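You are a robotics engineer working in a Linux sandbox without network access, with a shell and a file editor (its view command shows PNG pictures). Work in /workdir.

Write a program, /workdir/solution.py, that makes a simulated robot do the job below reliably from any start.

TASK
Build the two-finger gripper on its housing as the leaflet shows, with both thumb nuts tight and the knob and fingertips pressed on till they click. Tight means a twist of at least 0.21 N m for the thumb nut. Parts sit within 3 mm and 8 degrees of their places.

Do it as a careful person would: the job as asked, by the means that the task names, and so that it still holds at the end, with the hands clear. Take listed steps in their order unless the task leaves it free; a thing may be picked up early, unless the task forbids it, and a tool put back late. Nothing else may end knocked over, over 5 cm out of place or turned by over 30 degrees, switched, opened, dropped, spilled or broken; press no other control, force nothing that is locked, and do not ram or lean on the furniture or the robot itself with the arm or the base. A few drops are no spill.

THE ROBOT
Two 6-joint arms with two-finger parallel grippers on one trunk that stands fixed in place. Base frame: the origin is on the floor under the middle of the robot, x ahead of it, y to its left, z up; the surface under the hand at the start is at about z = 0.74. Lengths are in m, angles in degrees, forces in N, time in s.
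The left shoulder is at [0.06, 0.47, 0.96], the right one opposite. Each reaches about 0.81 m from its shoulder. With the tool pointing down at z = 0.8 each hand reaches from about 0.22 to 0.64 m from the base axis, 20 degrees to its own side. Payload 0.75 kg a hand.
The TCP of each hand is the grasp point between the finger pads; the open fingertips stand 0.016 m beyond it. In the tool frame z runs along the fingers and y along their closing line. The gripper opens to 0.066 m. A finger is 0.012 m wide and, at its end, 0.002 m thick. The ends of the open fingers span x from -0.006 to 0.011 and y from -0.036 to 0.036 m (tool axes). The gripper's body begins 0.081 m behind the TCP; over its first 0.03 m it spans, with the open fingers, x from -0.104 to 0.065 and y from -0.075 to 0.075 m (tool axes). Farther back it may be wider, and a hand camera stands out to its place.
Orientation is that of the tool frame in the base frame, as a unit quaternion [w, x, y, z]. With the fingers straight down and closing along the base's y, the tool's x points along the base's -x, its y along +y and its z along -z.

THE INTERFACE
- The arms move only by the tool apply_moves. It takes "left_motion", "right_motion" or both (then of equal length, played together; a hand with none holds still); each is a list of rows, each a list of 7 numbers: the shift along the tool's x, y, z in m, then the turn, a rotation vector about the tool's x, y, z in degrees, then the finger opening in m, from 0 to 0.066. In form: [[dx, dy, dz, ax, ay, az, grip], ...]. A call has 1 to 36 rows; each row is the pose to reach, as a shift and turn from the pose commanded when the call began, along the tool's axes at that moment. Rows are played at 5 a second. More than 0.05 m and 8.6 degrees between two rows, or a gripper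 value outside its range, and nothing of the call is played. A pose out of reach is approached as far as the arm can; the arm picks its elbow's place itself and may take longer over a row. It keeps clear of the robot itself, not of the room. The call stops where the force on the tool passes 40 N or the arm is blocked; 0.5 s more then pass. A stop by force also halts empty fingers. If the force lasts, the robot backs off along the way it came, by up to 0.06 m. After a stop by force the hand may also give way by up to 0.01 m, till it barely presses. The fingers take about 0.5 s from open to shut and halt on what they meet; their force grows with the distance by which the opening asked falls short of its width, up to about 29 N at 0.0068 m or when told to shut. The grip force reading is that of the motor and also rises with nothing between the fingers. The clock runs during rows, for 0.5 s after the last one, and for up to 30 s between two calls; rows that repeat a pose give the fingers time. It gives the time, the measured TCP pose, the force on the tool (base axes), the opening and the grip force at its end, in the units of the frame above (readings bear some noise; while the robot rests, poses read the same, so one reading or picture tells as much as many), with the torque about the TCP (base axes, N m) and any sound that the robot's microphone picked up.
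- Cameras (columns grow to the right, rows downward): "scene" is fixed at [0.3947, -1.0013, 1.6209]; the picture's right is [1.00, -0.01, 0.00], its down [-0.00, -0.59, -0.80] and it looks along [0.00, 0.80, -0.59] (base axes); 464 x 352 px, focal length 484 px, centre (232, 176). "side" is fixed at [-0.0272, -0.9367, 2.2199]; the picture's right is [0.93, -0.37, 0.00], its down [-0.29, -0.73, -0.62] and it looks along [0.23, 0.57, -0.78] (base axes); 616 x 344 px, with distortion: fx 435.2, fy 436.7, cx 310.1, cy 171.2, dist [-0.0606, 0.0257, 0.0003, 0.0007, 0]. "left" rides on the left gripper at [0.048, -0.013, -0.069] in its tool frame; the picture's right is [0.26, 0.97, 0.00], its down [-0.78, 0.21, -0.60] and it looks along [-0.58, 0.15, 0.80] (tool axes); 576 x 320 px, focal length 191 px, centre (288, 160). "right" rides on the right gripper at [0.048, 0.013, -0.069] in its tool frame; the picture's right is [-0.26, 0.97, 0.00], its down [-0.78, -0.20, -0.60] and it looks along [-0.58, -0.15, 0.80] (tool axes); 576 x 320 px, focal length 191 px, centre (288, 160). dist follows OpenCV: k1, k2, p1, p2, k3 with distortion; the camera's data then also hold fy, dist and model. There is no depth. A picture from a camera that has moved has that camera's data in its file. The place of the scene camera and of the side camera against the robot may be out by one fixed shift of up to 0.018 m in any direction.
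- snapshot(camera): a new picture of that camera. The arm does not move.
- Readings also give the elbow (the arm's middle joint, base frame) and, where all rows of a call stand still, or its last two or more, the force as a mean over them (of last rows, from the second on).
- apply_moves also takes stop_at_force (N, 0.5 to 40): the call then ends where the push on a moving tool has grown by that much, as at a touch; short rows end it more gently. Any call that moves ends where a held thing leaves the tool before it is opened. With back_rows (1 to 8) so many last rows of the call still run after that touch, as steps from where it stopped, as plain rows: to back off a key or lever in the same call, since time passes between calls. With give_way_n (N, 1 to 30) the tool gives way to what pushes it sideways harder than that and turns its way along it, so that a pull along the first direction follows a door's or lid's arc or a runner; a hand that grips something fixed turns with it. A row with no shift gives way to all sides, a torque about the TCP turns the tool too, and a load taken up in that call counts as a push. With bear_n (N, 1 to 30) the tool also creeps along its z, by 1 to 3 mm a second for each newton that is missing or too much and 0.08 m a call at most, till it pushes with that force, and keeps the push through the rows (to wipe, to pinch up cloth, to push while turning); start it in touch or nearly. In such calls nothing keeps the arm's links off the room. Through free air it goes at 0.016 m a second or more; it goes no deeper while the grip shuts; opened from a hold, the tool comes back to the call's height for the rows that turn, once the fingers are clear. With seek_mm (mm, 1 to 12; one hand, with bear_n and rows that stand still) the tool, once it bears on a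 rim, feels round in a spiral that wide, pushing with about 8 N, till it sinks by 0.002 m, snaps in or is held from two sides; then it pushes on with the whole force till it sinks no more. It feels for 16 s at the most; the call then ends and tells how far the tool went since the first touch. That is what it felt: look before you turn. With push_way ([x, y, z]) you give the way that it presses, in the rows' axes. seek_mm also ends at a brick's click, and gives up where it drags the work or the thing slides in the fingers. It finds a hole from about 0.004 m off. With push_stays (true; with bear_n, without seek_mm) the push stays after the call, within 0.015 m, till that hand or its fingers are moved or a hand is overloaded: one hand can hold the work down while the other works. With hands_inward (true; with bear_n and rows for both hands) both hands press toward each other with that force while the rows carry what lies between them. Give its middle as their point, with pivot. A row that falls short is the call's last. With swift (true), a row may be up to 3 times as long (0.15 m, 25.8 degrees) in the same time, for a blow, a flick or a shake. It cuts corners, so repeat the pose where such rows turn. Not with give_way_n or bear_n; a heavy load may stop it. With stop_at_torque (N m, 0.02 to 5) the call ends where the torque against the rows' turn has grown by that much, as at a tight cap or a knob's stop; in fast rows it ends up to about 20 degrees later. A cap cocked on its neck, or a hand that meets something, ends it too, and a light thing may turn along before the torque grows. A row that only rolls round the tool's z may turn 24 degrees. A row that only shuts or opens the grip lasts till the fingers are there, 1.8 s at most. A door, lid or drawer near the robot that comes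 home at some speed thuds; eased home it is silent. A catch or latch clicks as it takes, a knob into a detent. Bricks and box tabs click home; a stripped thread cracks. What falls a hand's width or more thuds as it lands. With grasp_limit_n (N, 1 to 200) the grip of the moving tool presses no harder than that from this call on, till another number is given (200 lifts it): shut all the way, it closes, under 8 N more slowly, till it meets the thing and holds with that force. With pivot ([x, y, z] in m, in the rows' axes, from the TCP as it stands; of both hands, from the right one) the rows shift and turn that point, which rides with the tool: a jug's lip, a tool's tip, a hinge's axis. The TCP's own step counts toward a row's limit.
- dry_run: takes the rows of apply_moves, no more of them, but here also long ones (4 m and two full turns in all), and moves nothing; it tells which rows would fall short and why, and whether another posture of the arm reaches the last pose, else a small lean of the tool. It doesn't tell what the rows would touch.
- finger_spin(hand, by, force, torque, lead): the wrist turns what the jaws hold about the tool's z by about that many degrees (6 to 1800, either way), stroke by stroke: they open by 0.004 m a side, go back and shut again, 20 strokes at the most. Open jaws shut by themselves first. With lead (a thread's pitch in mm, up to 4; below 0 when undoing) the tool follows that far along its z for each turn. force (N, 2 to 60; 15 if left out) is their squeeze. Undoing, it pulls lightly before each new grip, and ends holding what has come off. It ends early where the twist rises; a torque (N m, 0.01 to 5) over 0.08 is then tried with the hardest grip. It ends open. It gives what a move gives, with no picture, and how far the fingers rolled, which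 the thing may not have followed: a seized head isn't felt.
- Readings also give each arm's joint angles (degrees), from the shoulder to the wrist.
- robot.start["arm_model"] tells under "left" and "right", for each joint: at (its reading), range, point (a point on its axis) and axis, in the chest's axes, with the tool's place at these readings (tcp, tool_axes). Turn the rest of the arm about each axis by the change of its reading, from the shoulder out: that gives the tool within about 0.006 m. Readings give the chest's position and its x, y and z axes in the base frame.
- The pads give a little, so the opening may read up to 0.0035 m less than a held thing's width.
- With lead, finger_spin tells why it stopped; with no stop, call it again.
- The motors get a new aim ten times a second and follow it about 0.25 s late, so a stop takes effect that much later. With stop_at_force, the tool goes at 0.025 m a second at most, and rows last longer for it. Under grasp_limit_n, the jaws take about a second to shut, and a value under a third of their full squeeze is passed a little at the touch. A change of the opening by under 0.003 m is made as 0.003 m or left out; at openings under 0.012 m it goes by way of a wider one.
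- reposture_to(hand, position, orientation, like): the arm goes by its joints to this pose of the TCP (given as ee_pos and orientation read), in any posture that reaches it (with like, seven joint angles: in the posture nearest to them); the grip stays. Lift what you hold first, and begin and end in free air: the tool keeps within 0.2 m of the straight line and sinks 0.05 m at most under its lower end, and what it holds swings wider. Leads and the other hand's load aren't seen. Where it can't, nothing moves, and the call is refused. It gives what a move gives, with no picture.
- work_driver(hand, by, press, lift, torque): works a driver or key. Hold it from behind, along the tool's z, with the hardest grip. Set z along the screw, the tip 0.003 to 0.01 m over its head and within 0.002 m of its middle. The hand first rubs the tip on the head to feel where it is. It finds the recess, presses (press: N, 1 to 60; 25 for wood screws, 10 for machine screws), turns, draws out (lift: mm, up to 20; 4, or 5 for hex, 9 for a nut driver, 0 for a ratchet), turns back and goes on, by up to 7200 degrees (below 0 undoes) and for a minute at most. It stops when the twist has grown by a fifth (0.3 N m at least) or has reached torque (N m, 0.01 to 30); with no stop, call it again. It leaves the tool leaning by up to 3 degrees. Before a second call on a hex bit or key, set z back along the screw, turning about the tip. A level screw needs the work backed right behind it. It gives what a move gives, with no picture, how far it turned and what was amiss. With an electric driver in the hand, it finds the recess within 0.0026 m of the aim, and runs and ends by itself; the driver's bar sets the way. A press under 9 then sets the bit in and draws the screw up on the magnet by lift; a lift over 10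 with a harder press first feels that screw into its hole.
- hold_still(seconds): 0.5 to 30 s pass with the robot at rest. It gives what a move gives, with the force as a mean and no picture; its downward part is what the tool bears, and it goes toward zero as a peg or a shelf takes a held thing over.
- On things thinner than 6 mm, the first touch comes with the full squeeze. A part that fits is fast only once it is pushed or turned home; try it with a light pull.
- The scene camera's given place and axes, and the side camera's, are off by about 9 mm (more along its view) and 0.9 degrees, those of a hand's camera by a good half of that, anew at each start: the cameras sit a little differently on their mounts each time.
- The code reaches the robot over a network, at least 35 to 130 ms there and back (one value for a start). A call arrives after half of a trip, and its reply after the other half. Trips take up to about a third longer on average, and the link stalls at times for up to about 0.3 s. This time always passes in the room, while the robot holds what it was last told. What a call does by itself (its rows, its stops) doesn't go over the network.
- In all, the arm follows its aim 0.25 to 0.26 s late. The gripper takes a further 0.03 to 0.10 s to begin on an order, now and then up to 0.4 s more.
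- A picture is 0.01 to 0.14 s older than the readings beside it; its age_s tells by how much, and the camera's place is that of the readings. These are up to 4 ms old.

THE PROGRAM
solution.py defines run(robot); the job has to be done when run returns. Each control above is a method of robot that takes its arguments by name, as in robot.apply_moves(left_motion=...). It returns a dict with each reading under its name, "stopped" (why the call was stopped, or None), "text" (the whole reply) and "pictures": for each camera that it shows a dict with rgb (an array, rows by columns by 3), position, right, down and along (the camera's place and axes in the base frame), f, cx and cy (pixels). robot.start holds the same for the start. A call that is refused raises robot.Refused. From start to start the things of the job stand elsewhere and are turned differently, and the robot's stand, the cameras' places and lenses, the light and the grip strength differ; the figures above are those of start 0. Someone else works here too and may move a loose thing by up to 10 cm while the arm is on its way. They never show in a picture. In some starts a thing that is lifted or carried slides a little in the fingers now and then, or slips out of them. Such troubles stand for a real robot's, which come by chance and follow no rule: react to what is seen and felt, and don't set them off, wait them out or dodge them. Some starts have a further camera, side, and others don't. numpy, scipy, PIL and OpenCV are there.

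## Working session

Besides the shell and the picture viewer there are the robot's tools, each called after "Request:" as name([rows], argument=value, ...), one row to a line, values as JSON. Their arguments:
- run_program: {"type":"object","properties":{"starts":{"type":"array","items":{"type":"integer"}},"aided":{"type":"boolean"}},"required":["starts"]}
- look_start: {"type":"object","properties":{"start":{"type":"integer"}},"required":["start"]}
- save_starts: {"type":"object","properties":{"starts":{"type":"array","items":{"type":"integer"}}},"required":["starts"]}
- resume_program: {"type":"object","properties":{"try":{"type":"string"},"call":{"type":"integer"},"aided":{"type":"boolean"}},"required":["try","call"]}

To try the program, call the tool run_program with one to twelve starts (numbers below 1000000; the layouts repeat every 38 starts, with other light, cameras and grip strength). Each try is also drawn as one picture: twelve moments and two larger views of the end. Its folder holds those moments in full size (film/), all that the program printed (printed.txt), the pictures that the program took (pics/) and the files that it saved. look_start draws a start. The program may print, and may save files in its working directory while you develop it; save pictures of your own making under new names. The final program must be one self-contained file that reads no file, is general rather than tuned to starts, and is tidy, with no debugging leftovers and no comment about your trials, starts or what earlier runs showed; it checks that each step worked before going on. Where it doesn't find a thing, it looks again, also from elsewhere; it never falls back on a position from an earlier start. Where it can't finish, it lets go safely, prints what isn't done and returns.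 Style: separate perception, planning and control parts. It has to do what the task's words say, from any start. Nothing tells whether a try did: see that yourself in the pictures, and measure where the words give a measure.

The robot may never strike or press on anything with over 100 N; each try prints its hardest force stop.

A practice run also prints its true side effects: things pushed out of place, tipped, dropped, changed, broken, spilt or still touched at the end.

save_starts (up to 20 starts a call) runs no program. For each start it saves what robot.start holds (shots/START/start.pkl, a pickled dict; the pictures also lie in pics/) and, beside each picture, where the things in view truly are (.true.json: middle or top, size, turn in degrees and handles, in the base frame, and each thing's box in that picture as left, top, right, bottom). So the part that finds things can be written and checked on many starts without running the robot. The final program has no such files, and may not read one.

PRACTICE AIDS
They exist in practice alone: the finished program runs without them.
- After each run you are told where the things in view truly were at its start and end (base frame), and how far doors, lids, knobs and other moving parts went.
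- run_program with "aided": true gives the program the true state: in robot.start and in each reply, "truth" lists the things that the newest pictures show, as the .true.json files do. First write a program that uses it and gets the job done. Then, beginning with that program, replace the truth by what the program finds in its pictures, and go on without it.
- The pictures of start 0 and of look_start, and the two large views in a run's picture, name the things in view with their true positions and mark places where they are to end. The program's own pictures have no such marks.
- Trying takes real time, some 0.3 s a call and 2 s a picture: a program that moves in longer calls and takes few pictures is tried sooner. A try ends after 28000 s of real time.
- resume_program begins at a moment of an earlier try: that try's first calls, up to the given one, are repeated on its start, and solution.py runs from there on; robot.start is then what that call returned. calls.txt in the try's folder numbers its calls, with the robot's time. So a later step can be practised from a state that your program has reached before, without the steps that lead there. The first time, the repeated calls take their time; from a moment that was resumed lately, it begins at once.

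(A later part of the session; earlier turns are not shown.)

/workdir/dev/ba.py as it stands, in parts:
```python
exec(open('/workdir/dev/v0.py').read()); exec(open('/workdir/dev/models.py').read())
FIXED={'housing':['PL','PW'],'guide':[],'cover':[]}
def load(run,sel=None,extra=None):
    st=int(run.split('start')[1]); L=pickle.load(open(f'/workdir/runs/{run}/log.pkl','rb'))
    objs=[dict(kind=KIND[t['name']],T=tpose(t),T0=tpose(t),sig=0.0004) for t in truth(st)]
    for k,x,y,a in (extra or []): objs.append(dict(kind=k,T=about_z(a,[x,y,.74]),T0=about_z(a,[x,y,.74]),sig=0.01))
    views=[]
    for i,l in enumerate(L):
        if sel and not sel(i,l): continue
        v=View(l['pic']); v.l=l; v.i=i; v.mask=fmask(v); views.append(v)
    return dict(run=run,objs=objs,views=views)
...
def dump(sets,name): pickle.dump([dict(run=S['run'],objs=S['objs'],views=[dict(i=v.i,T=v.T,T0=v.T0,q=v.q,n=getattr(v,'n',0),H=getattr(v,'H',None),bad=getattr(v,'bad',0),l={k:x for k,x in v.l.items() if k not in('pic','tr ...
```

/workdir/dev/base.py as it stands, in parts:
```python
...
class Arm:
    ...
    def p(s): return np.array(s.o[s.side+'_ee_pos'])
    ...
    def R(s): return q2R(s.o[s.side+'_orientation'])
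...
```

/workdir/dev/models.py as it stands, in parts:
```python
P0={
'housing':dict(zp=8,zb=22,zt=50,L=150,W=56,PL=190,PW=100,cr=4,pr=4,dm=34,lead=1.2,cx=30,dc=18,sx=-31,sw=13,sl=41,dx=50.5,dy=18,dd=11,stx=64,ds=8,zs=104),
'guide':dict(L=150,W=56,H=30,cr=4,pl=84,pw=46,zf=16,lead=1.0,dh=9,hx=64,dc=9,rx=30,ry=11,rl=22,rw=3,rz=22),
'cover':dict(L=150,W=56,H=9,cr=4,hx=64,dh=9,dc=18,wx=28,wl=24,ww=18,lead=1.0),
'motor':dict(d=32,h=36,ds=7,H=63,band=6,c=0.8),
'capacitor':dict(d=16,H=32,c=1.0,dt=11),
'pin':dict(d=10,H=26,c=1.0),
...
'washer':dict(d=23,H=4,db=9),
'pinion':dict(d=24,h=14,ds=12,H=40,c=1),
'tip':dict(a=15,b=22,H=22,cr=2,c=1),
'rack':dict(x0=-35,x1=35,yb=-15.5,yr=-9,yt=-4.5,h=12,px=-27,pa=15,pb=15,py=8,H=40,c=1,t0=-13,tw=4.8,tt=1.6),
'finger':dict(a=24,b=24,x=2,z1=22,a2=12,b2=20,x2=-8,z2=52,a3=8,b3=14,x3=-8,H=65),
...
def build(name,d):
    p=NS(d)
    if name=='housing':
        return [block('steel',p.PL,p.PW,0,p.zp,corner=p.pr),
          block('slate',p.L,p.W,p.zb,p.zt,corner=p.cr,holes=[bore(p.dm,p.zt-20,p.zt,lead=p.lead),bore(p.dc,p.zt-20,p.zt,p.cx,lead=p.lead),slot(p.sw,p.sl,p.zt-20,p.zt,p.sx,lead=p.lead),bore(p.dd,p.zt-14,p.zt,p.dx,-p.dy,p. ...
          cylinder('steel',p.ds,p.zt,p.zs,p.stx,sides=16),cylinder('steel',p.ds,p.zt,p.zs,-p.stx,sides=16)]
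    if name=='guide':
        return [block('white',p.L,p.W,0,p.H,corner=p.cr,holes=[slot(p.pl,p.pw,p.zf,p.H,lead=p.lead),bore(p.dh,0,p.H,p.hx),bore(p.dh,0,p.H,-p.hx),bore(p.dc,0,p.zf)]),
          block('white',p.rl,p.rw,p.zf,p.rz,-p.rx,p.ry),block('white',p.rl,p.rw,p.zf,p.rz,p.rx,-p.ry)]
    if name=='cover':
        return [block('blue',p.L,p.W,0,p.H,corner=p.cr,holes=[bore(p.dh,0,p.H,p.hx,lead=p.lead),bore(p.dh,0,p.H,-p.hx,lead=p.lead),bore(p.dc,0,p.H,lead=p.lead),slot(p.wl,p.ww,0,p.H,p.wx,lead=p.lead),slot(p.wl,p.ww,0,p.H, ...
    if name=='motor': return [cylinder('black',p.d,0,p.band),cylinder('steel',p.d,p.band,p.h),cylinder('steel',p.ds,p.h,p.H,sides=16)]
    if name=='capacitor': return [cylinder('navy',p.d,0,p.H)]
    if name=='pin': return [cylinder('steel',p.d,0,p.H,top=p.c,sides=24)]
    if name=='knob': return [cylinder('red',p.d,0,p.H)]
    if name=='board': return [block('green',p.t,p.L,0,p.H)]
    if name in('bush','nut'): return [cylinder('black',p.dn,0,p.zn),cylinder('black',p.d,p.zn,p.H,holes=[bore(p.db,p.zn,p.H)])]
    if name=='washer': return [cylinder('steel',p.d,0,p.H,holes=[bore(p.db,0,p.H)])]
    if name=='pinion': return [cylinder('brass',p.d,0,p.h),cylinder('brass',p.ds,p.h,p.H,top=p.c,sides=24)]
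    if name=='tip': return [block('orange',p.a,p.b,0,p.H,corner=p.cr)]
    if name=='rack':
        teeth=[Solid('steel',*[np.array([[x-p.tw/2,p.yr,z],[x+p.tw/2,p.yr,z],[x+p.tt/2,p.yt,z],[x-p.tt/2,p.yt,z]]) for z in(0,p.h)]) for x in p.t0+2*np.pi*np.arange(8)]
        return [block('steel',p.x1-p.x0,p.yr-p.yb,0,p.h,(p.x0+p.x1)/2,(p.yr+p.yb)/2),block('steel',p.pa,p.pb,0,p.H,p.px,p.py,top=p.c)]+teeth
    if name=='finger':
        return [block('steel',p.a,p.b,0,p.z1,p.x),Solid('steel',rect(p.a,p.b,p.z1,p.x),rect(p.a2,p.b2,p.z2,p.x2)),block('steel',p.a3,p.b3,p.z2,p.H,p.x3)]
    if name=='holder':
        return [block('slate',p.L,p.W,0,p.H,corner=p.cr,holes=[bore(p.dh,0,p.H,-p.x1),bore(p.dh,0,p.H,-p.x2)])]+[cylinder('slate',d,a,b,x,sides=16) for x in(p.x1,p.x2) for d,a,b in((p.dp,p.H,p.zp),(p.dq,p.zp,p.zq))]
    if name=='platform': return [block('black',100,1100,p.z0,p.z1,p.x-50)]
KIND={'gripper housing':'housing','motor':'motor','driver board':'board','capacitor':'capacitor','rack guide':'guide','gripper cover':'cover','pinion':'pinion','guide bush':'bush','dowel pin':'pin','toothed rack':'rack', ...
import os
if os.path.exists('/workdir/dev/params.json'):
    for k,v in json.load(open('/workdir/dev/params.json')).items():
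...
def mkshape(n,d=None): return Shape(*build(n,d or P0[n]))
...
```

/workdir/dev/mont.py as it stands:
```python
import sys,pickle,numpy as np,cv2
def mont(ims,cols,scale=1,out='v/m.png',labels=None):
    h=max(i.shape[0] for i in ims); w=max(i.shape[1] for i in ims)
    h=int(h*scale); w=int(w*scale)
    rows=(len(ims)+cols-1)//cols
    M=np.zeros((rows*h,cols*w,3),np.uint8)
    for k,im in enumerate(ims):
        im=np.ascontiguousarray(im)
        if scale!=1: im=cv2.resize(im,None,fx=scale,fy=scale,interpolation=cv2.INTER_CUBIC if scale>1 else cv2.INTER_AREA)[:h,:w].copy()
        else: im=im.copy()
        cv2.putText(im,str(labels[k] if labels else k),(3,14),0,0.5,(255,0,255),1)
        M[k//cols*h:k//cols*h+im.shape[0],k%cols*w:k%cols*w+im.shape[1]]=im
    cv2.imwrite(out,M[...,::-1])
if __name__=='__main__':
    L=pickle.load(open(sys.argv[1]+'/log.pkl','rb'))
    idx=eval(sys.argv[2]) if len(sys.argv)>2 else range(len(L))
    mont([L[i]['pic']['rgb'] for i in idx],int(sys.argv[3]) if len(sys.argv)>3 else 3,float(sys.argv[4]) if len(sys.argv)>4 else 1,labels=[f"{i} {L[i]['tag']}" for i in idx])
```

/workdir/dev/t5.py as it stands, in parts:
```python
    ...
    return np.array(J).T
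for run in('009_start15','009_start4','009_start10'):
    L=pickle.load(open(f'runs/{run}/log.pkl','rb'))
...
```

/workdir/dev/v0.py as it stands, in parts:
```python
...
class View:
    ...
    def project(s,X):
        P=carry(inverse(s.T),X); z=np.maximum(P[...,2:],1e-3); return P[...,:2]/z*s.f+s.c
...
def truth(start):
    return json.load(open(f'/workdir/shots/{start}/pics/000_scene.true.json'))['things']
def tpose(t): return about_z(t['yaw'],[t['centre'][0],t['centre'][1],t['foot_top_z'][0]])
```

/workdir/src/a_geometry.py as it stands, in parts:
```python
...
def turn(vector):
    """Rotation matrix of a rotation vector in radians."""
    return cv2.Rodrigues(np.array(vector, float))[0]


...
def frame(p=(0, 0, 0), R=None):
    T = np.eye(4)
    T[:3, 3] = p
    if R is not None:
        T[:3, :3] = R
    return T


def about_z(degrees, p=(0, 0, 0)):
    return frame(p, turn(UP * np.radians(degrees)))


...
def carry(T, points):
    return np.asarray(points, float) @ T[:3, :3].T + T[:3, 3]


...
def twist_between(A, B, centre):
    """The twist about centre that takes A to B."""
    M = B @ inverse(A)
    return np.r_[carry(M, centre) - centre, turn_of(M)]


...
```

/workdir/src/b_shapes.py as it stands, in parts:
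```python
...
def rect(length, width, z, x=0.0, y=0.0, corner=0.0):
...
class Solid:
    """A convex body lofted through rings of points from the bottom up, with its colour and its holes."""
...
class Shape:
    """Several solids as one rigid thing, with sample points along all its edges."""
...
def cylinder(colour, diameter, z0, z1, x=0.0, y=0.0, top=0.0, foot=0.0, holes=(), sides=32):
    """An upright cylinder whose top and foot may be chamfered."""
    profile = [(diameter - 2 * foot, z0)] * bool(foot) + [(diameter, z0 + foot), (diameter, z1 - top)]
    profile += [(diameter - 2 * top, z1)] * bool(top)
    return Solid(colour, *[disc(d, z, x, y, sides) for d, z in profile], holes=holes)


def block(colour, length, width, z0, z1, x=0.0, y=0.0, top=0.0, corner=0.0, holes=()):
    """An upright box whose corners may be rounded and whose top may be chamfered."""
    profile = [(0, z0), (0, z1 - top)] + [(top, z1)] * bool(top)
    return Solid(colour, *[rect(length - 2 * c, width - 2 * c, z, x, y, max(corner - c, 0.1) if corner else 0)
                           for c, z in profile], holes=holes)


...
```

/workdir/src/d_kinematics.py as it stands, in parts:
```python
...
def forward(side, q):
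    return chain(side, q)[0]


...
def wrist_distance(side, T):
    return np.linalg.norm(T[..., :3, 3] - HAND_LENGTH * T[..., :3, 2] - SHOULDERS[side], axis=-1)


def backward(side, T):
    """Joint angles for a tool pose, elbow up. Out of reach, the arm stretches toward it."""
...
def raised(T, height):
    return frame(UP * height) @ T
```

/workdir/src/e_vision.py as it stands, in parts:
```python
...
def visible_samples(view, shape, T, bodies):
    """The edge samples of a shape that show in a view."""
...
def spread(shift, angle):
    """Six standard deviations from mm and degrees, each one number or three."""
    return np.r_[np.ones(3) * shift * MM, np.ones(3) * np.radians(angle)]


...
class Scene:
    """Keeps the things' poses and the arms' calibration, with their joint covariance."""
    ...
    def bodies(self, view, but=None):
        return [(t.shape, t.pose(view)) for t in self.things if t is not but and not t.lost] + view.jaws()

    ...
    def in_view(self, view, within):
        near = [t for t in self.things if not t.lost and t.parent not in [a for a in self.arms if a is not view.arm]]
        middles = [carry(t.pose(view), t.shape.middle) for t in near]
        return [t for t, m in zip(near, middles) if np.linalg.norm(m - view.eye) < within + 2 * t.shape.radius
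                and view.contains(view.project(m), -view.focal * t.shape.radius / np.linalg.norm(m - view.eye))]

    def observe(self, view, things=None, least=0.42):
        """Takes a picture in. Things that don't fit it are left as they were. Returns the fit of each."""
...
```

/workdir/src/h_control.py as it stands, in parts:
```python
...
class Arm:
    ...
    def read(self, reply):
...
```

View /workdir/v/m.png

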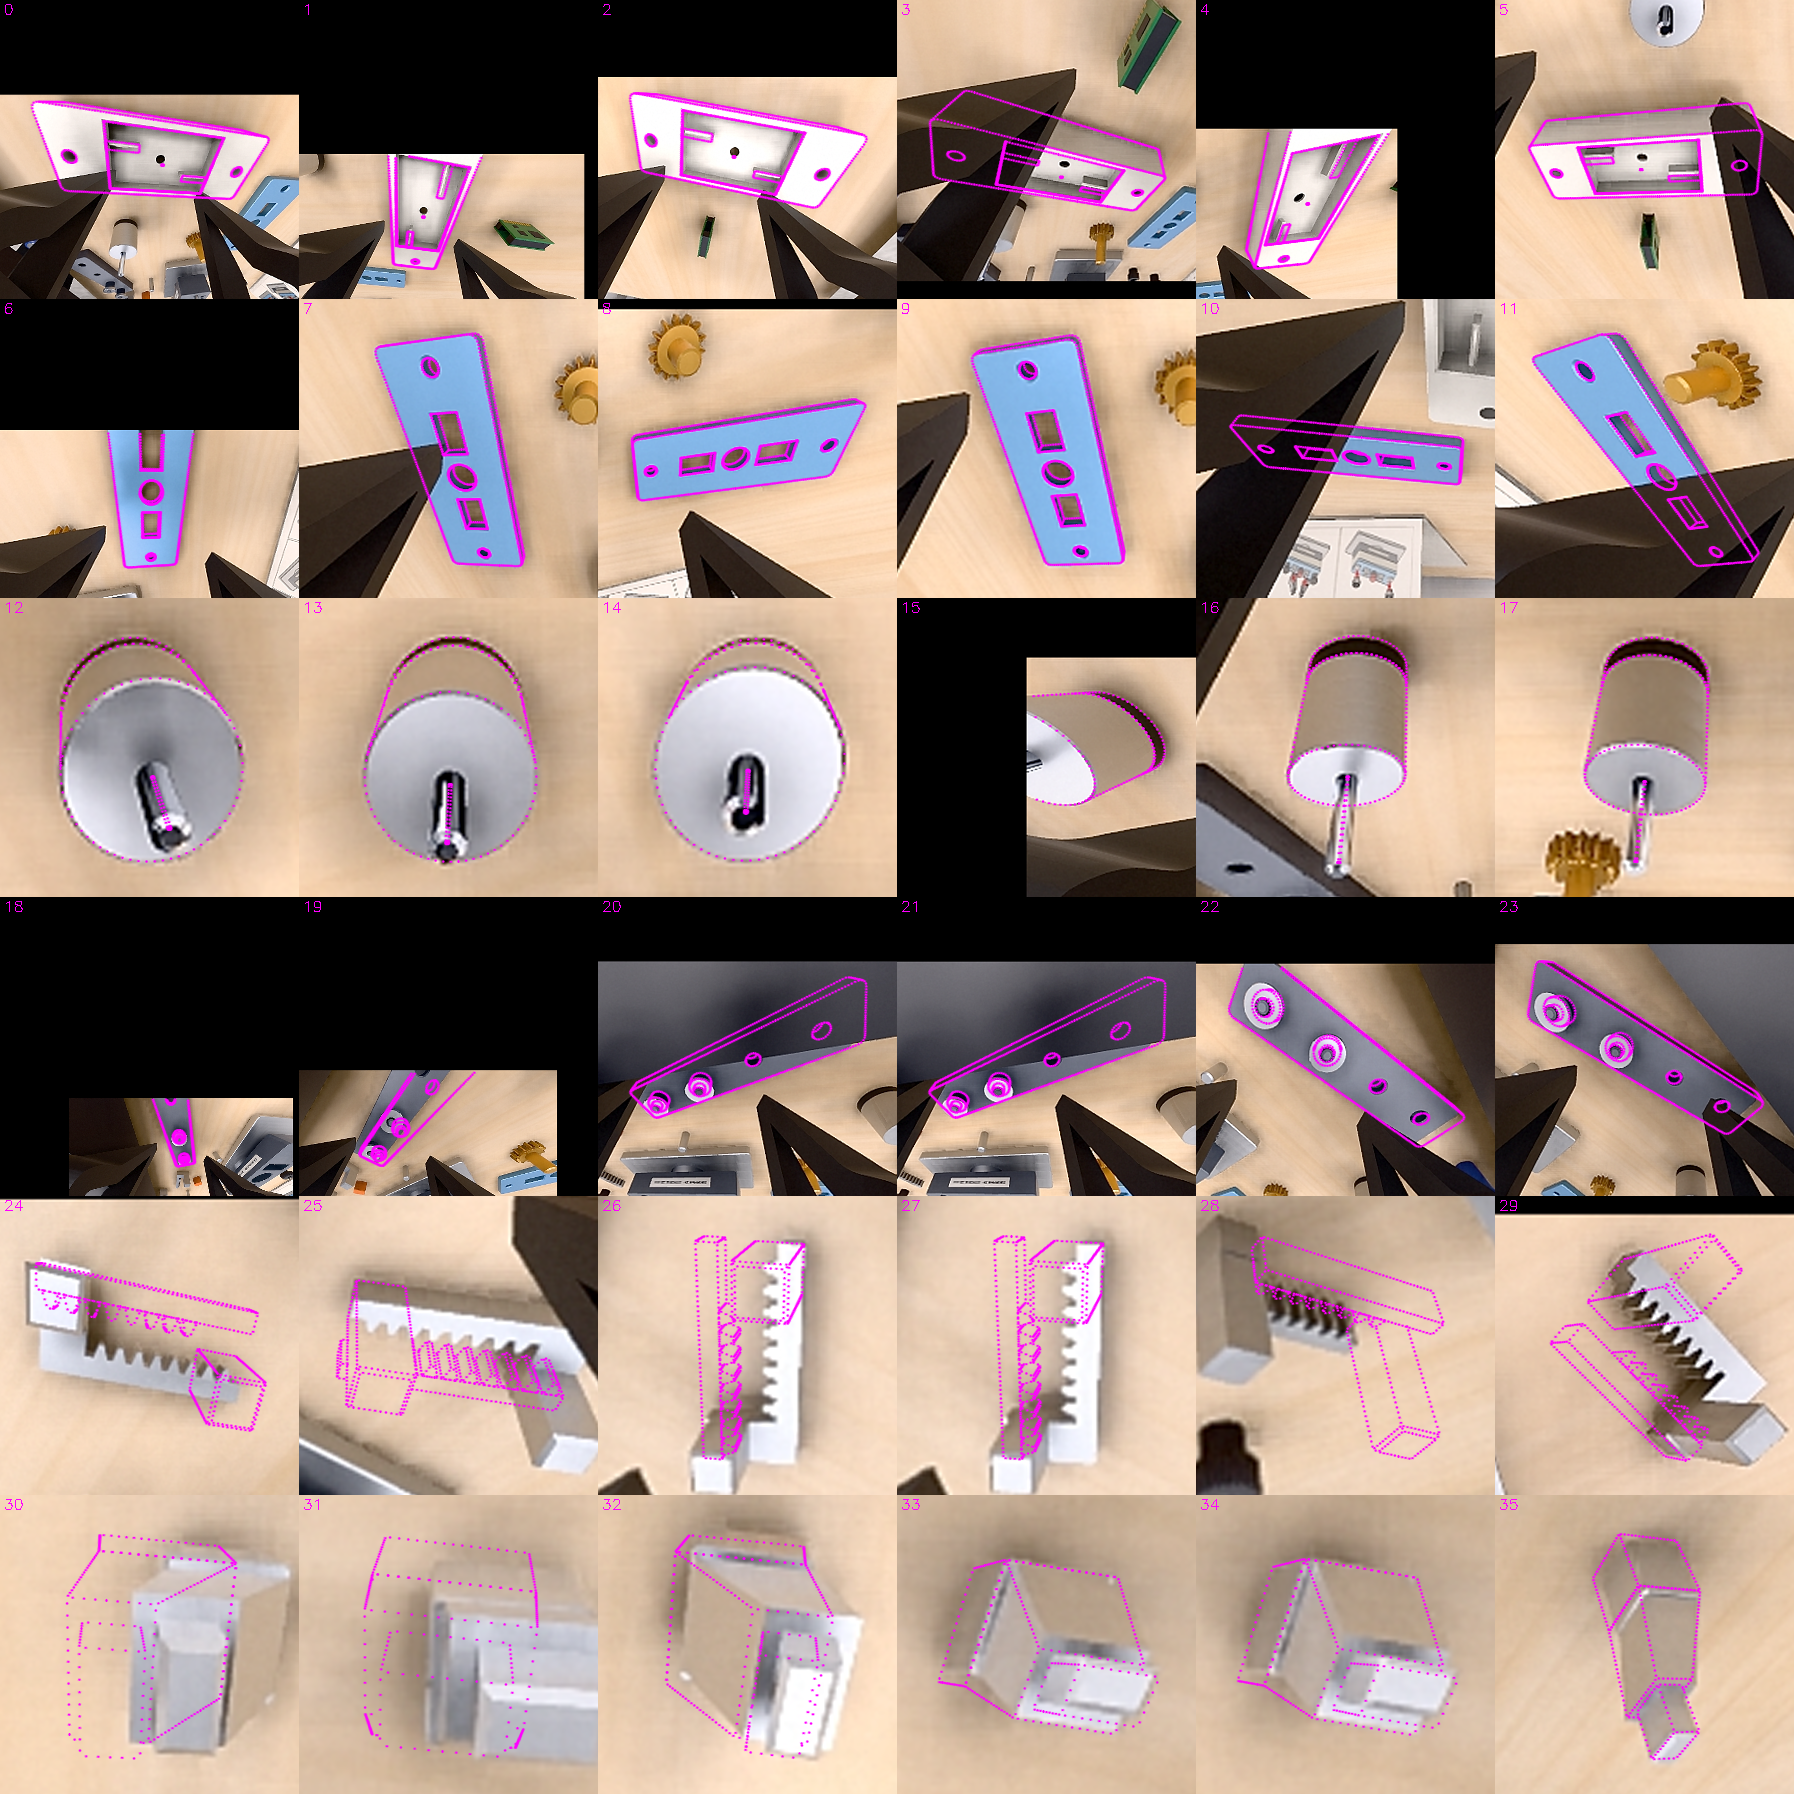

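```bash
cd /workdir; python3 - <<'E'
import json
P=json.load(open('dev/params.json'))
P['housing'].update(lead=0.0,L=150,W=56,stx=63,zs=104,zt=53,zb=24,zp=12,dx=50,dy=18,cx=29.5,sx=-31,ds=8)
P['guide'].update(L=150,W=56,H=29.5,zf=15,lead=0.0,hx=63,dh=8.8,dc=7.5,rw=3,ry=10,rx=28.5,rl=21.5,rz=22,pl=78.5,pw=46.8)
P['cover'].update(L=150,W=56,H=8.5,lead=0.0,hx=63)
P['motor'].update(d=32,h=39,ds=6,H=63,band=7)
P['capacitor'].update(d=16,H=32); P['bush'].update(H=17); P['washer'].update(d=23,H=4,db=9.5); P['knob'].update(d=22,H=13); P['nut'].update(d=28,H=24)
P['holder'].update(x1=23,x2=69,dq=8,zq=29,zp=24,H=14)
for k in('rack','finger'): P.pop(k)
json.dump(P,open('dev/params.json','w'))
s=open('dev/models.py').read()
s=s.replace("'rack':dict(x0=-35,x1=35,yb=-15.5,yr=-9,yt=-4.5,h=12,px=-27,pa=15,pb=15,py=8,H=40,c=1,t0=-13,tw=4.8,tt=1.6)","'rack':dict(x0=-35,x1=35,yb=15.5,yr=8.5,yt=4,h=12,px=28,pa=14,pb=14,py=-8,H=40,c=1,t0=-31,tw=4.8,tt=1.6,an=14)")
s=s.replace("np.array([[x-p.tw/2,p.yr,z],[x+p.tw/2,p.yr,z],[x+p.tt/2,p.yt,z],[x-p.tt/2,p.yt,z]])","np.array([[x+p.tw/2,p.yr,z],[x-p.tw/2,p.yr,z],[x-p.tt/2,p.yt,z],[x+p.tt/2,p.yt,z]])")
s=s.replace("block('steel',p.x1-p.x0,p.yr-p.yb,0,p.h,(p.x0+p.x1)/2,(p.yr+p.yb)/2),","block('steel',p.x1-p.x0,p.yb-p.yr,0,p.h,(p.x0+p.x1)/2,(p.yr+p.yb)/2),block('steel',p.an,p.yr-p.py-p.pb/2,0,p.h,p.px,(p.yr+p.py+p.pb/2)/2),")
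s=s.replace("'pinion':dict(d=24,h=14,ds=12,H=40,c=1)","'pinion':dict(dr=23,do=32,tw=4.2,tt=1.4,hh=12,ds=12,H=40,c=1,a0=0)")
s=s.replace("return [cylinder('brass',p.d,0,p.h),cylinder('brass',p.ds,p.h,p.H,top=p.c,sides=24)]","""
        teeth=[Solid('brass',*[np.array([[p.dr/2-.3,-p.tw/2,z],[p.do/2,-p.tt/2,z],[p.do/2,p.tt/2,z],[p.dr/2-.3,p.tw/2,z]])@turn(UP*np.radians(p.a0+k*360/14)).T for z in(0,p.hh)]) for k in range(14)]
        return [cylinder('brass',p.dr,0,p.hh),cylinder('brass',p.ds,p.hh,p.H,top=p.c,sides=24)]+teeth""")
s=s.replace("if name=='pinion': \n","if name=='pinion':\n")
open('dev/models.py','w').write(s)
E
cat > src/c_hand.py <<'E'


# ======================================================================================
# The robot's hand (tool axes, mm)
# ======================================================================================

JAW_TIP = 16.0
# Sections through a finger: z, then from and to in x, then from and to in y beyond the opening.
JAW_WEDGE = ((-30, -17.6, 18.0, 4.6, 22.0), (JAW_TIP, -1.1, 8.6, 0.0, 2.0))
JAW_ROOT = ((-56, -25, 22, 6.0, 24.0), (-44, -22, 29, 5.0, 24.0), (-33, -18, 27, 4.0, 23.0), (-19, -12, 15.6, 3.0, 18.0))
# Boxes round the rest of the hand: from and to in x, y and z.
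HAND_BOXES = ((-24, 24, -76, 76, -112, -79), (-105, -50, -24, 24, -135, -79), (24, 66, -28, 28, -110, -62),
              (-26, 26, -60, 60, -80, -56), (-36, 36, -40, 40, -235, -112))


def jaw_shape(way):
    """A finger as pictures show it; only the long straight edges of its tapering end are searched for."""
    def loft(sections):
        return Solid("black", *[rect(x1 - x0, y1 - y0, z, (x0 + x1) / 2, way * (y0 + y1) / 2) for z, x0, x1, y0, y1 in sections])

    def marked(x, y, z):
        inner = way * y < (JAW_TIP - z) * 0.1 + 0.3
        return (z > -16) & np.where(x > 8, ~inner, inner)

    return Shape(loft(JAW_WEDGE), loft(JAW_ROOT), marked=marked)


JAW, OTHER_JAW = jaw_shape(1), jaw_shape(-1)


def box_points(x0, x1, y0, y1, z0, z1, spacing):
    axes = [np.linspace(a, b, int(np.ceil((b - a) / spacing)) + 1) for a, b in ((x0, x1), (y0, y1), (z0, z1))]
    grid = np.stack(np.meshgrid(*axes), -1).reshape(-1, 3)
    return grid[((grid == grid.min(0)) | (grid == grid.max(0))).any(1)]


def jaw_points():
    points = []
    for sections, levels in ((JAW_WEDGE, np.arange(JAW_TIP, -20, -4)), (JAW_ROOT, np.arange(-20, -57, -6))):
        table = np.array(sections, float)
        for z in levels:
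            x0, x1, y0, y1 = (np.interp(z, table[:, 0], table[:, k]) for k in range(1, 5))
            points.append(box_points(x0, x1, y0, y1, z, z, 4 if z > -20 else 7))
    return np.vstack(points) * MM


JAW_POINTS = jaw_points()
BODY_POINTS = np.vstack([box_points(*box, 14) for box in HAND_BOXES]) * MM
E
cat > src/g_planning.py <<'E'


# ======================================================================================
# Planning: room for the hand
# ======================================================================================

REACH = 0.592
BODY_MARGIN = 7 * MM


def hand_points(opening):
    """Points on the hand in the tool's frame, and the margin that each needs."""
    jaw = JAW_POINTS + [0, opening / 2, 0]
    points = np.vstack([jaw, jaw * [1, -1, 1], BODY_POINTS])
    return points, np.r_[np.tile(np.clip(-0.06 * jaw[:, 2], 0, 1), 2), np.full(len(BODY_POINTS), BODY_MARGIN)]


class Obstacles:
    """The table and the solids that stand on it, for telling how near the hand comes to them."""

    def __init__(self, bodies):
        self.solids = []
        for shape, T in bodies:
            for solid in shape.solids:
                if solid.radius > 7.5 * MM:
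                    corners, normals = carry(T, solid.corners), solid.normals @ T[:3, :3].T
                    self.solids.append((corners.min(0), corners.max(0), normals, solid.offsets + normals @ T[:3, 3]))

    def clearance(self, poses, points, margins=0.0, enough=0.02):
        """The least gap, up to enough, that points on the tool leave in any of the tool's poses."""
        poses = np.reshape(poses, (-1, 4, 4))
        X = (points @ poses[:, :3, :3].transpose(0, 2, 1) + poses[:, None, :3, 3]).reshape(-1, 3)
        margins = np.tile(margins * np.ones(len(points)), len(poses))
        gap, slack = min(enough, (X[:, 2] - margins).min() - TABLE), enough + margins.max()
        order = np.argsort(X[:, 2])
        X, margins = X[order], margins[order]
        low, high = X.min(0), X.max(0)
        for first, last, normals, offsets in self.solids:
            if (first - slack > high).any() or (last + slack < low).any():
                continue
            below = X[:np.searchsorted(X[:, 2], last[2] + slack)]
            near = np.flatnonzero(((below > first - slack) & (below < last + slack)).all(1))
            if len(near):
                gap = min(gap, ((X[near] @ normals.T - offsets).max(1) - margins[near]).min())
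        return gap


def reachable(side, T, spare=0.0):
    q = backward(side, T)
    return (wrist_distance(side, T) < REACH - spare) & ((q > JOINT_LOW) & (q < JOINT_HIGH)).all(-1)


def drawn_in(side, T, height, pull):
    """T lifted to at least that height and drawn toward the shoulder by pull, or more where reach demands it."""
    T = raised(T, max(height - T[2, 3], 0))
    wrist = T[:3, 3] - HAND_LENGTH * T[:3, 2] - SHOULDERS[side]
    out = np.hypot(*wrist[:2])
    wanted = max(min(out - pull, np.sqrt(max((REACH - 0.01) ** 2 - wrist[2] ** 2, 0))), min(out, 0.22))
    return frame(np.r_[wrist[:2] * (wanted / out - 1), 0]) @ T


def joint_steps(side, start, end, fast):
    """Postures evenly between two, each step short enough for one row."""
    poses = forward(side, np.linspace(start, end, 13))
    shift = np.linalg.norm(np.diff(poses[:, :3, 3], axis=0), axis=1).max() * 12
    angle = np.degrees(np.arccos(np.clip(((poses[1:, :3, :3] * poses[:-1, :3, :3]).sum((1, 2)) - 1) / 2, -1, 1))).max() * 12
    count = int(max(shift / 0.04, angle / (18 if fast else 7))) + 1
    return list(np.linspace(start, end, count + 1)[1:])


def plan_route(side, start, goal, obstacles, points, margins):
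    """Postures from one tool pose to another, over whatever stands between. None if there is no way."""
    ends = backward(side, np.array([start, goal]))
    need = min(12 * MM, obstacles.clearance([start, goal], points, margins) - 2 * MM)
    for height, pull in ((0, 0), (0.87, 0), (0.91, 0), (0.95, 0), (0.95, 0.06), (1.0, 0.06), (1.0, 0.14), (1.06, 0.2)):
        stops = [ends[0]] + [backward(side, drawn_in(side, T, height, pull)) for T in (start, goal) if height] + [ends[1]]
        legs = [joint_steps(side, a, b, False) if np.abs(a - b).max() > 0.2 else [] for a, b in zip(stops, stops[1:])]
        across = legs[len(legs) // 2][1:-1]
        if not any(legs):
            return [ends[1]]
        if obstacles.clearance(forward(side, sum(legs, [])), points, margins) >= need and (
                not across or obstacles.clearance(forward(side, across), points, margins) >= 18 * MM):
            return [q for a, b in zip(stops, stops[1:]) if np.abs(a - b).max() > 0.2 for q in joint_steps(side, a, b, True)]
    return None
E
cat > dev/kinds.py <<'E'
class Kind:
    def __init__(s,name): s.name=name; s.shape=mkshape(name)
KINDS={n:Kind(n) for n in P0}
E
cat > dev/devlib.py <<'E'
import pickle,os,sys,time,builtins,json
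np.set_printoptions(precision=2,suppress=True,linewidth=170)
_f=None
def print(*a,**k):
    global _f
    if _f is None: _f=open('log.txt','w') if os.path.exists('.link') else sys.stdout
    builtins.print(*a,**k,file=_f,flush=True)
def mmdeg(x): return np.r_[x[:3]*1e3,np.degrees(x[3:])]
def overlay(view,bodies,S=2,roi=None,gamma=0.8,col=(255,0,255)):
    im=(255*np.clip(view.rgb/np.percentile(view.rgb,97),0,1)**gamma).astype(np.uint8); h,w=im.shape[:2]
    x0,y0,x1,y1=roi or (0,0,w,h)
    im=cv2.warpAffine(im,np.array([[S,0,-S*x0+(S-1)/2],[0,S,-S*y0+(S-1)/2]],float),(int((x1-x0)*S),int((y1-y0)*S)),flags=cv2.INTER_CUBIC)
    for k,(sh,T) in enumerate(bodies):
        idx=visible_samples(view,sh,T,bodies[:k]+bodies[k+1:])
        if not len(idx): continue
        uv=(view.project(carry(T,sh.points[idx]))-[x0,y0])*S+(S-1)/2
        if S<3: uv=uv[::2]
        for u in uv: cv2.circle(im,(int(round(u[0]*16)),int(round(u[1]*16))),8 if S<5 else 14,col,-1,cv2.LINE_AA,4)
    return im
E
cat > dev/t8.py <<'E'
for f in 'src/a_geometry src/b_shapes src/c_hand src/d_kinematics src/e_vision src/g_planning src/h_control dev/models dev/kinds dev/devlib dev/mont'.split(): exec(open(f'/workdir/{f}.py').read().split("if __name__")[0])
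def truth(start): return json.load(open(f'/workdir/shots/{start}/pics/000_scene.true.json'))['things']
def tpose(t): return about_z(t['yaw'],[t['centre'][0],t['centre'][1],t['foot_top_z'][0]])
class Rob: pass
def replay(run,st,kinds=('housing',),n=99):
    r=Rob(); r.start=pickle.load(open(f'/workdir/shots/{st}/start.pkl','rb')); arms={s:Arm(r,s) for s in('left','right')}; sc=Scene(list(arms.values()))
    for t in truth(st):
        if KIND[t['name']] in kinds: sc.add(KINDS[KIND[t['name']]],tpose(t),spread([.3,.3,.05],[.02,.02,.3]))
    L=pickle.load(open(f'/workdir/runs/{run}/log.pkl','rb')); V=[]
    for l in L[:n]:
        a=arms[l['side']]; a.q=np.array(l['q'])[[0,1,3,4,5,6]]*a.signs; a.opening=l['g']; v=View(l['pic'],a); a.read_pose=v.read_pose
        T0=v.T.copy(); t=time.time(); R=sc.observe(v,sc.in_view(v,0.5)); V.append(v)
        print(l['side'][0],'%.2fs'%(time.time()-t),mmdeg(twist_between(T0,v.T,T0[:3,3])),' '.join('%.2f'%f.quality for f in R.values()))
    for a in arms.values(): print(a.offsets,mmdeg(twist_between(a.read_mount,a.mount,a.mount[:3,3])),np.sqrt(np.diag(sc.P))[sc.slots[a]]*np.repeat([57,57,1e3,57],3))
    return sc,V
if __name__=='__main__':
    sc,V=replay('009_start15',15,n=20)
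    mont([overlay(v,sc.bodies(v),1.5) for v in V[:2]+V[-2:]],2)
E
python3 dev/t8.py
```

```text
Traceback (most recent call last):
  File "/workdir/dev/t8.py", line 1, in <module>
    for f in 'src/a_geometry src/b_shapes src/c_hand src/d_kinematics src/e_vision src/g_planning src/h_control dev/models dev/kinds dev/devlib dev/mont'.split(): exec(open(f'/workdir/{f}.py').read().split("if __name__")[0])
                                                                                                                                                                   ~~~~^^^^^^^^^^^^^^^^^^^^^^^^^^^^^^^^^^^^^^^^^^^^^^^^^^^^^^^^^
  File "<string>", line 55, in <module>
NameError: name 'json' is not defined. Did you forget to import 'json'?
```

View /workdir/v/m.png

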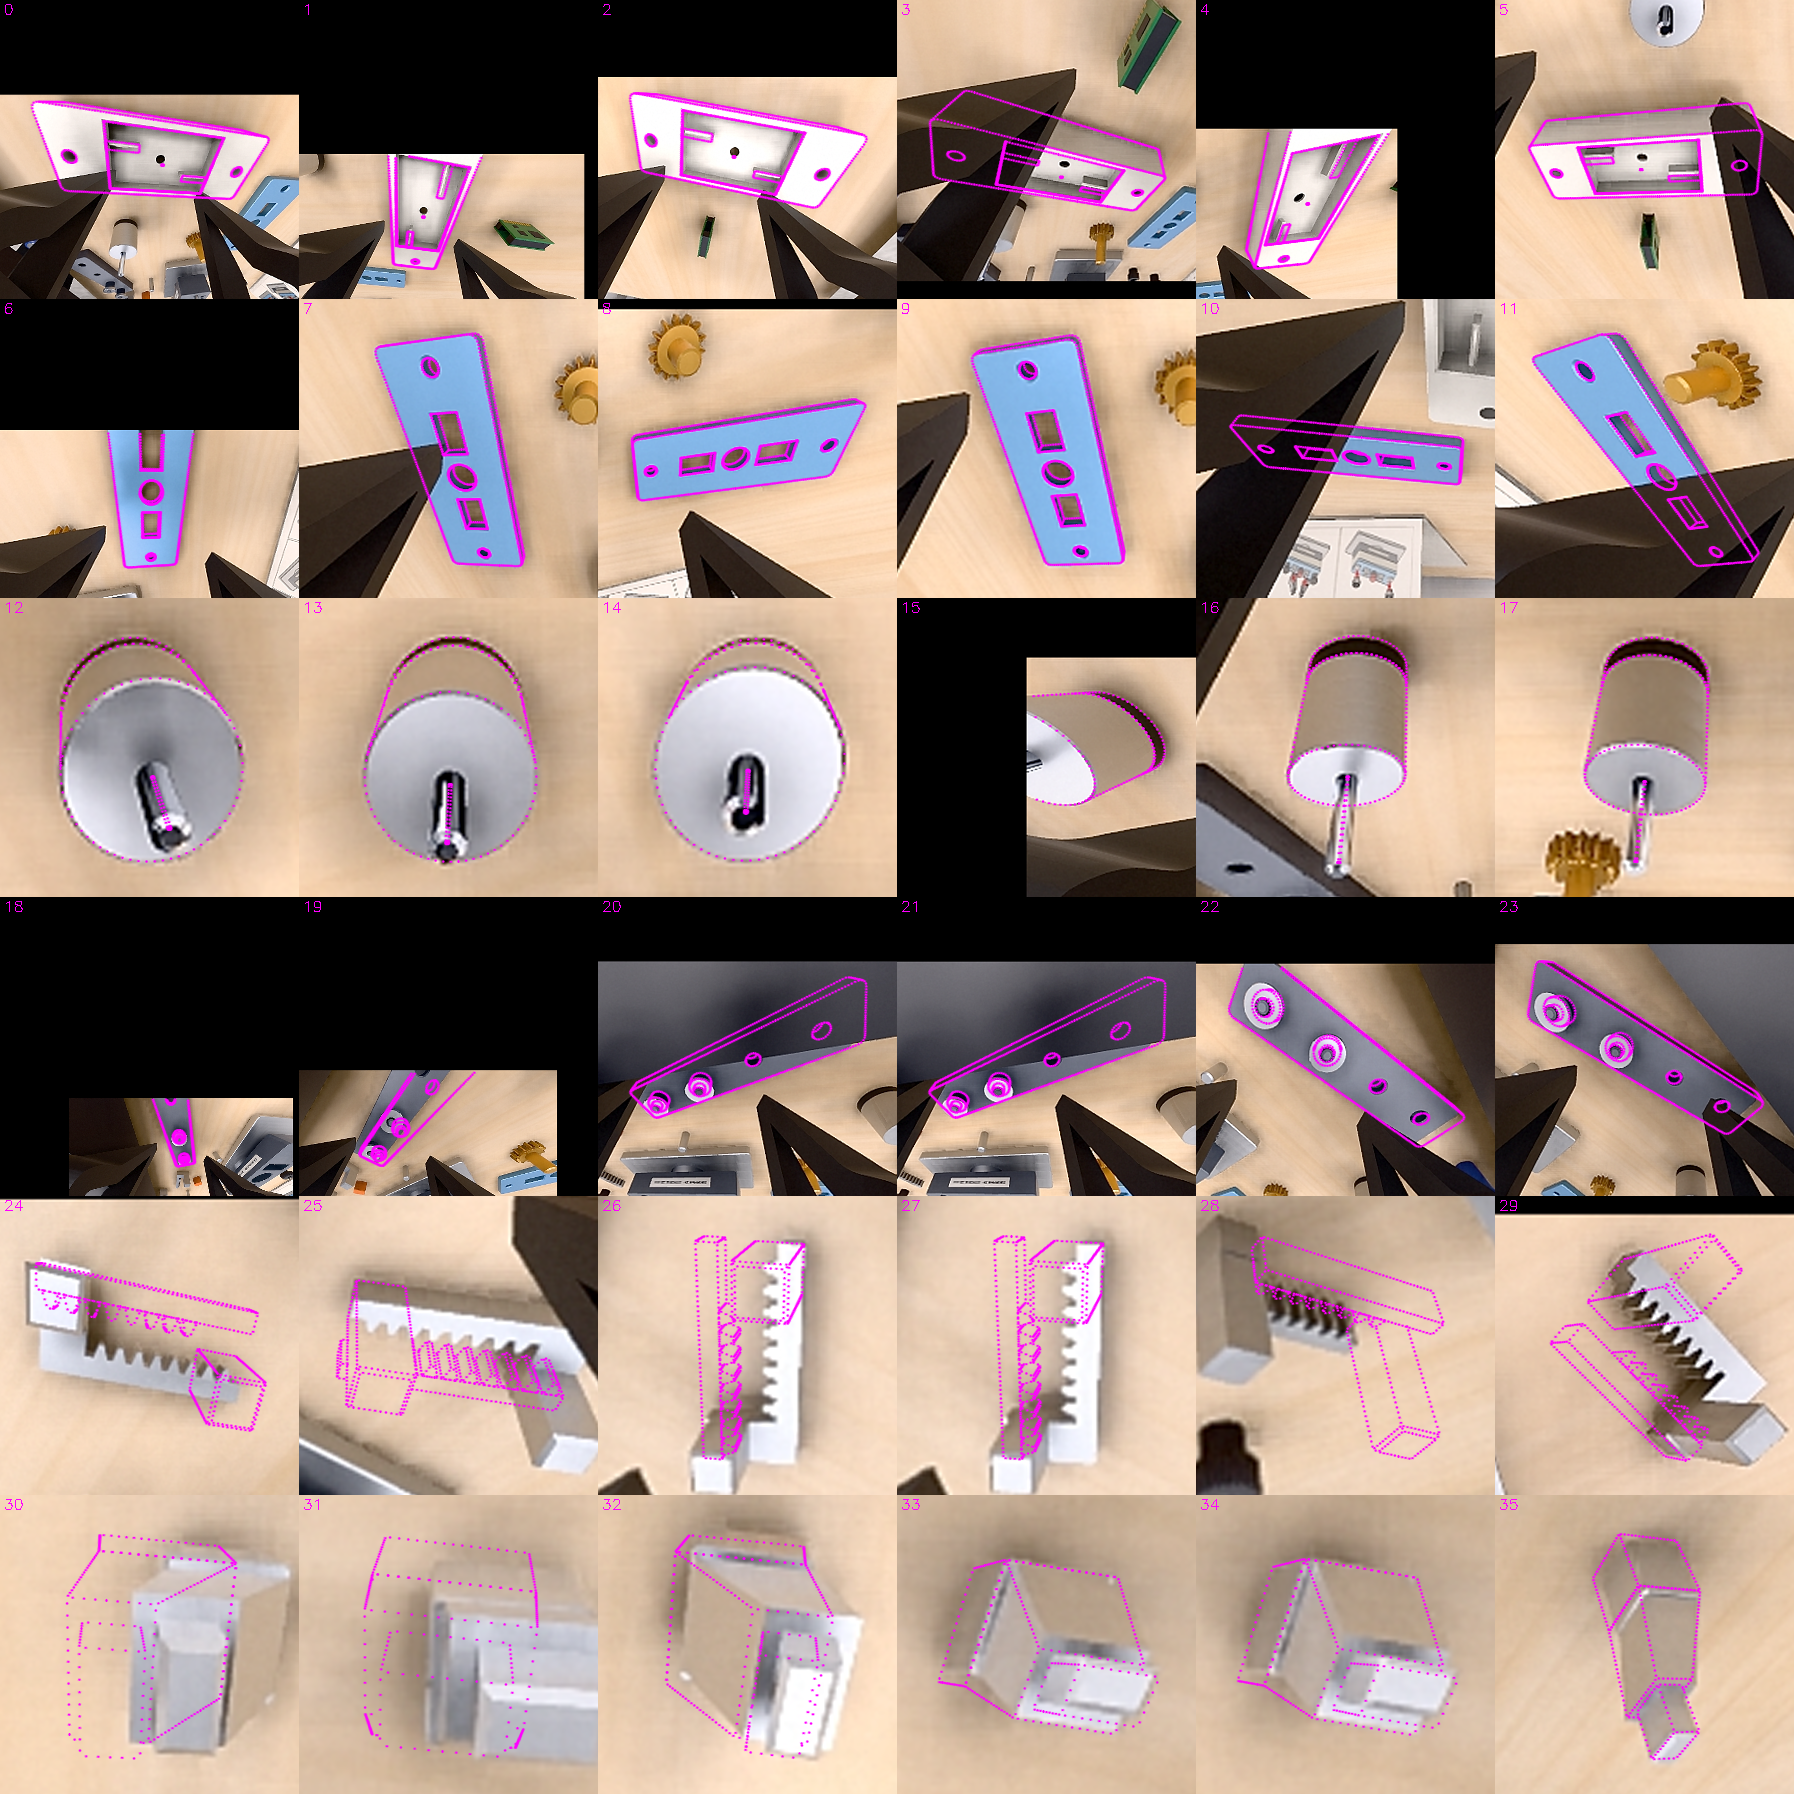

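```bash
cd /workdir; sed -i 's/^import os$/import os,json/' dev/models.py; sed -i "s/^if __name__=='__main__':/if sys.argv[0].endswith('mont.py'):/" dev/mont.py; sed -i 's/.split("if __name__")\[0\]//' dev/t8.py; python3 dev/t8.py
```

```text
l 0.06s [ 4.71 -1.18 -3.    2.3  -2.23  0.17] 0.79 0.83 0.73
l 0.03s [-0.13  0.17 -0.23  0.46  0.11 -0.06] 0.86 0.85 0.69
l 0.02s [-0.14 -0.46  0.05 -0.06  0.08  0.03] 0.81 0.82 0.73
l 0.02s [-0.12  0.2  -0.09  0.11 -0.09 -0.06] 0.84 0.81 0.70
l 0.02s [ 0.15 -0.22  0.36 -0.08  0.01  0.04] 0.79 0.76 0.71
l 0.02s [-0.05  0.12 -0.07  0.07  0.01  0.03] 0.83 0.79 0.71
l 0.02s [-0.21 -0.2   0.31 -0.04 -0.04  0.  ] 0.86 0.85 0.73
l 0.02s [-0.31 -0.46  0.59 -0.13 -0.24  0.13] 0.82 0.84 0.73
l 0.02s [-0.43  1.34 -0.96  0.4   0.25  0.08] 0.81 0.83 0.65
l 0.02s [ 0.19 -0.22 -0.02  0.01 -0.03 -0.04] 0.86 0.84 0.67
l 0.02s [-0.22  0.24 -0.34  0.12  0.06  0.1 ] 0.80 0.86 0.64
l 0.02s [ 0.08 -0.67  1.04 -0.14  0.05  0.04] 0.85 0.86 0.66
l 0.02s [-0.19  0.21 -0.58  0.33  0.06 -0.01] 0.86 0.83 0.66
l 0.02s [ 0.11 -0.5   0.52 -0.04 -0.07  0.03] 0.84 0.86 0.66
l 0.02s [-0.19  0.22 -0.33  0.19  0.1   0.03] 0.84 0.78 0.68
l 0.02s [ 0.15 -0.55  0.32 -0.22 -0.15 -0.01] 0.86 0.82 0.72
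l 0.02s [ 0.07  0.54 -0.32  0.16  0.19  0.11] 0.82 0.86 0.65
l 0.02s [-0.14  0.03 -0.3   0.07  0.01 -0.05] 0.86 0.84 0.63
l 0.02s [ 0.14 -0.22  0.1  -0.08 -0.06 -0.06] 0.86 0.85 0.68
l 0.02s [ 0.06  1.05 -0.76  0.08 -0.02  0.18] 0.85 0.82 0.69
[-0.6   0.52 -0.32  2.68  0.42 -0.77] [ 3.96 -1.53  1.12  0.33  0.02 -0.26] [0.06 0.11 0.15 0.16 0.18 0.22 0.09 0.17 0.14 0.07 0.06 0.08]
[0. 0. 0. 0. 0. 0.] [-0.  0.  0.  0.  0.  0.] [1.19 0.99 0.99 2.49 1.49 2.49 4.5  4.5  4.5  0.6  0.6  0.6 ]
```

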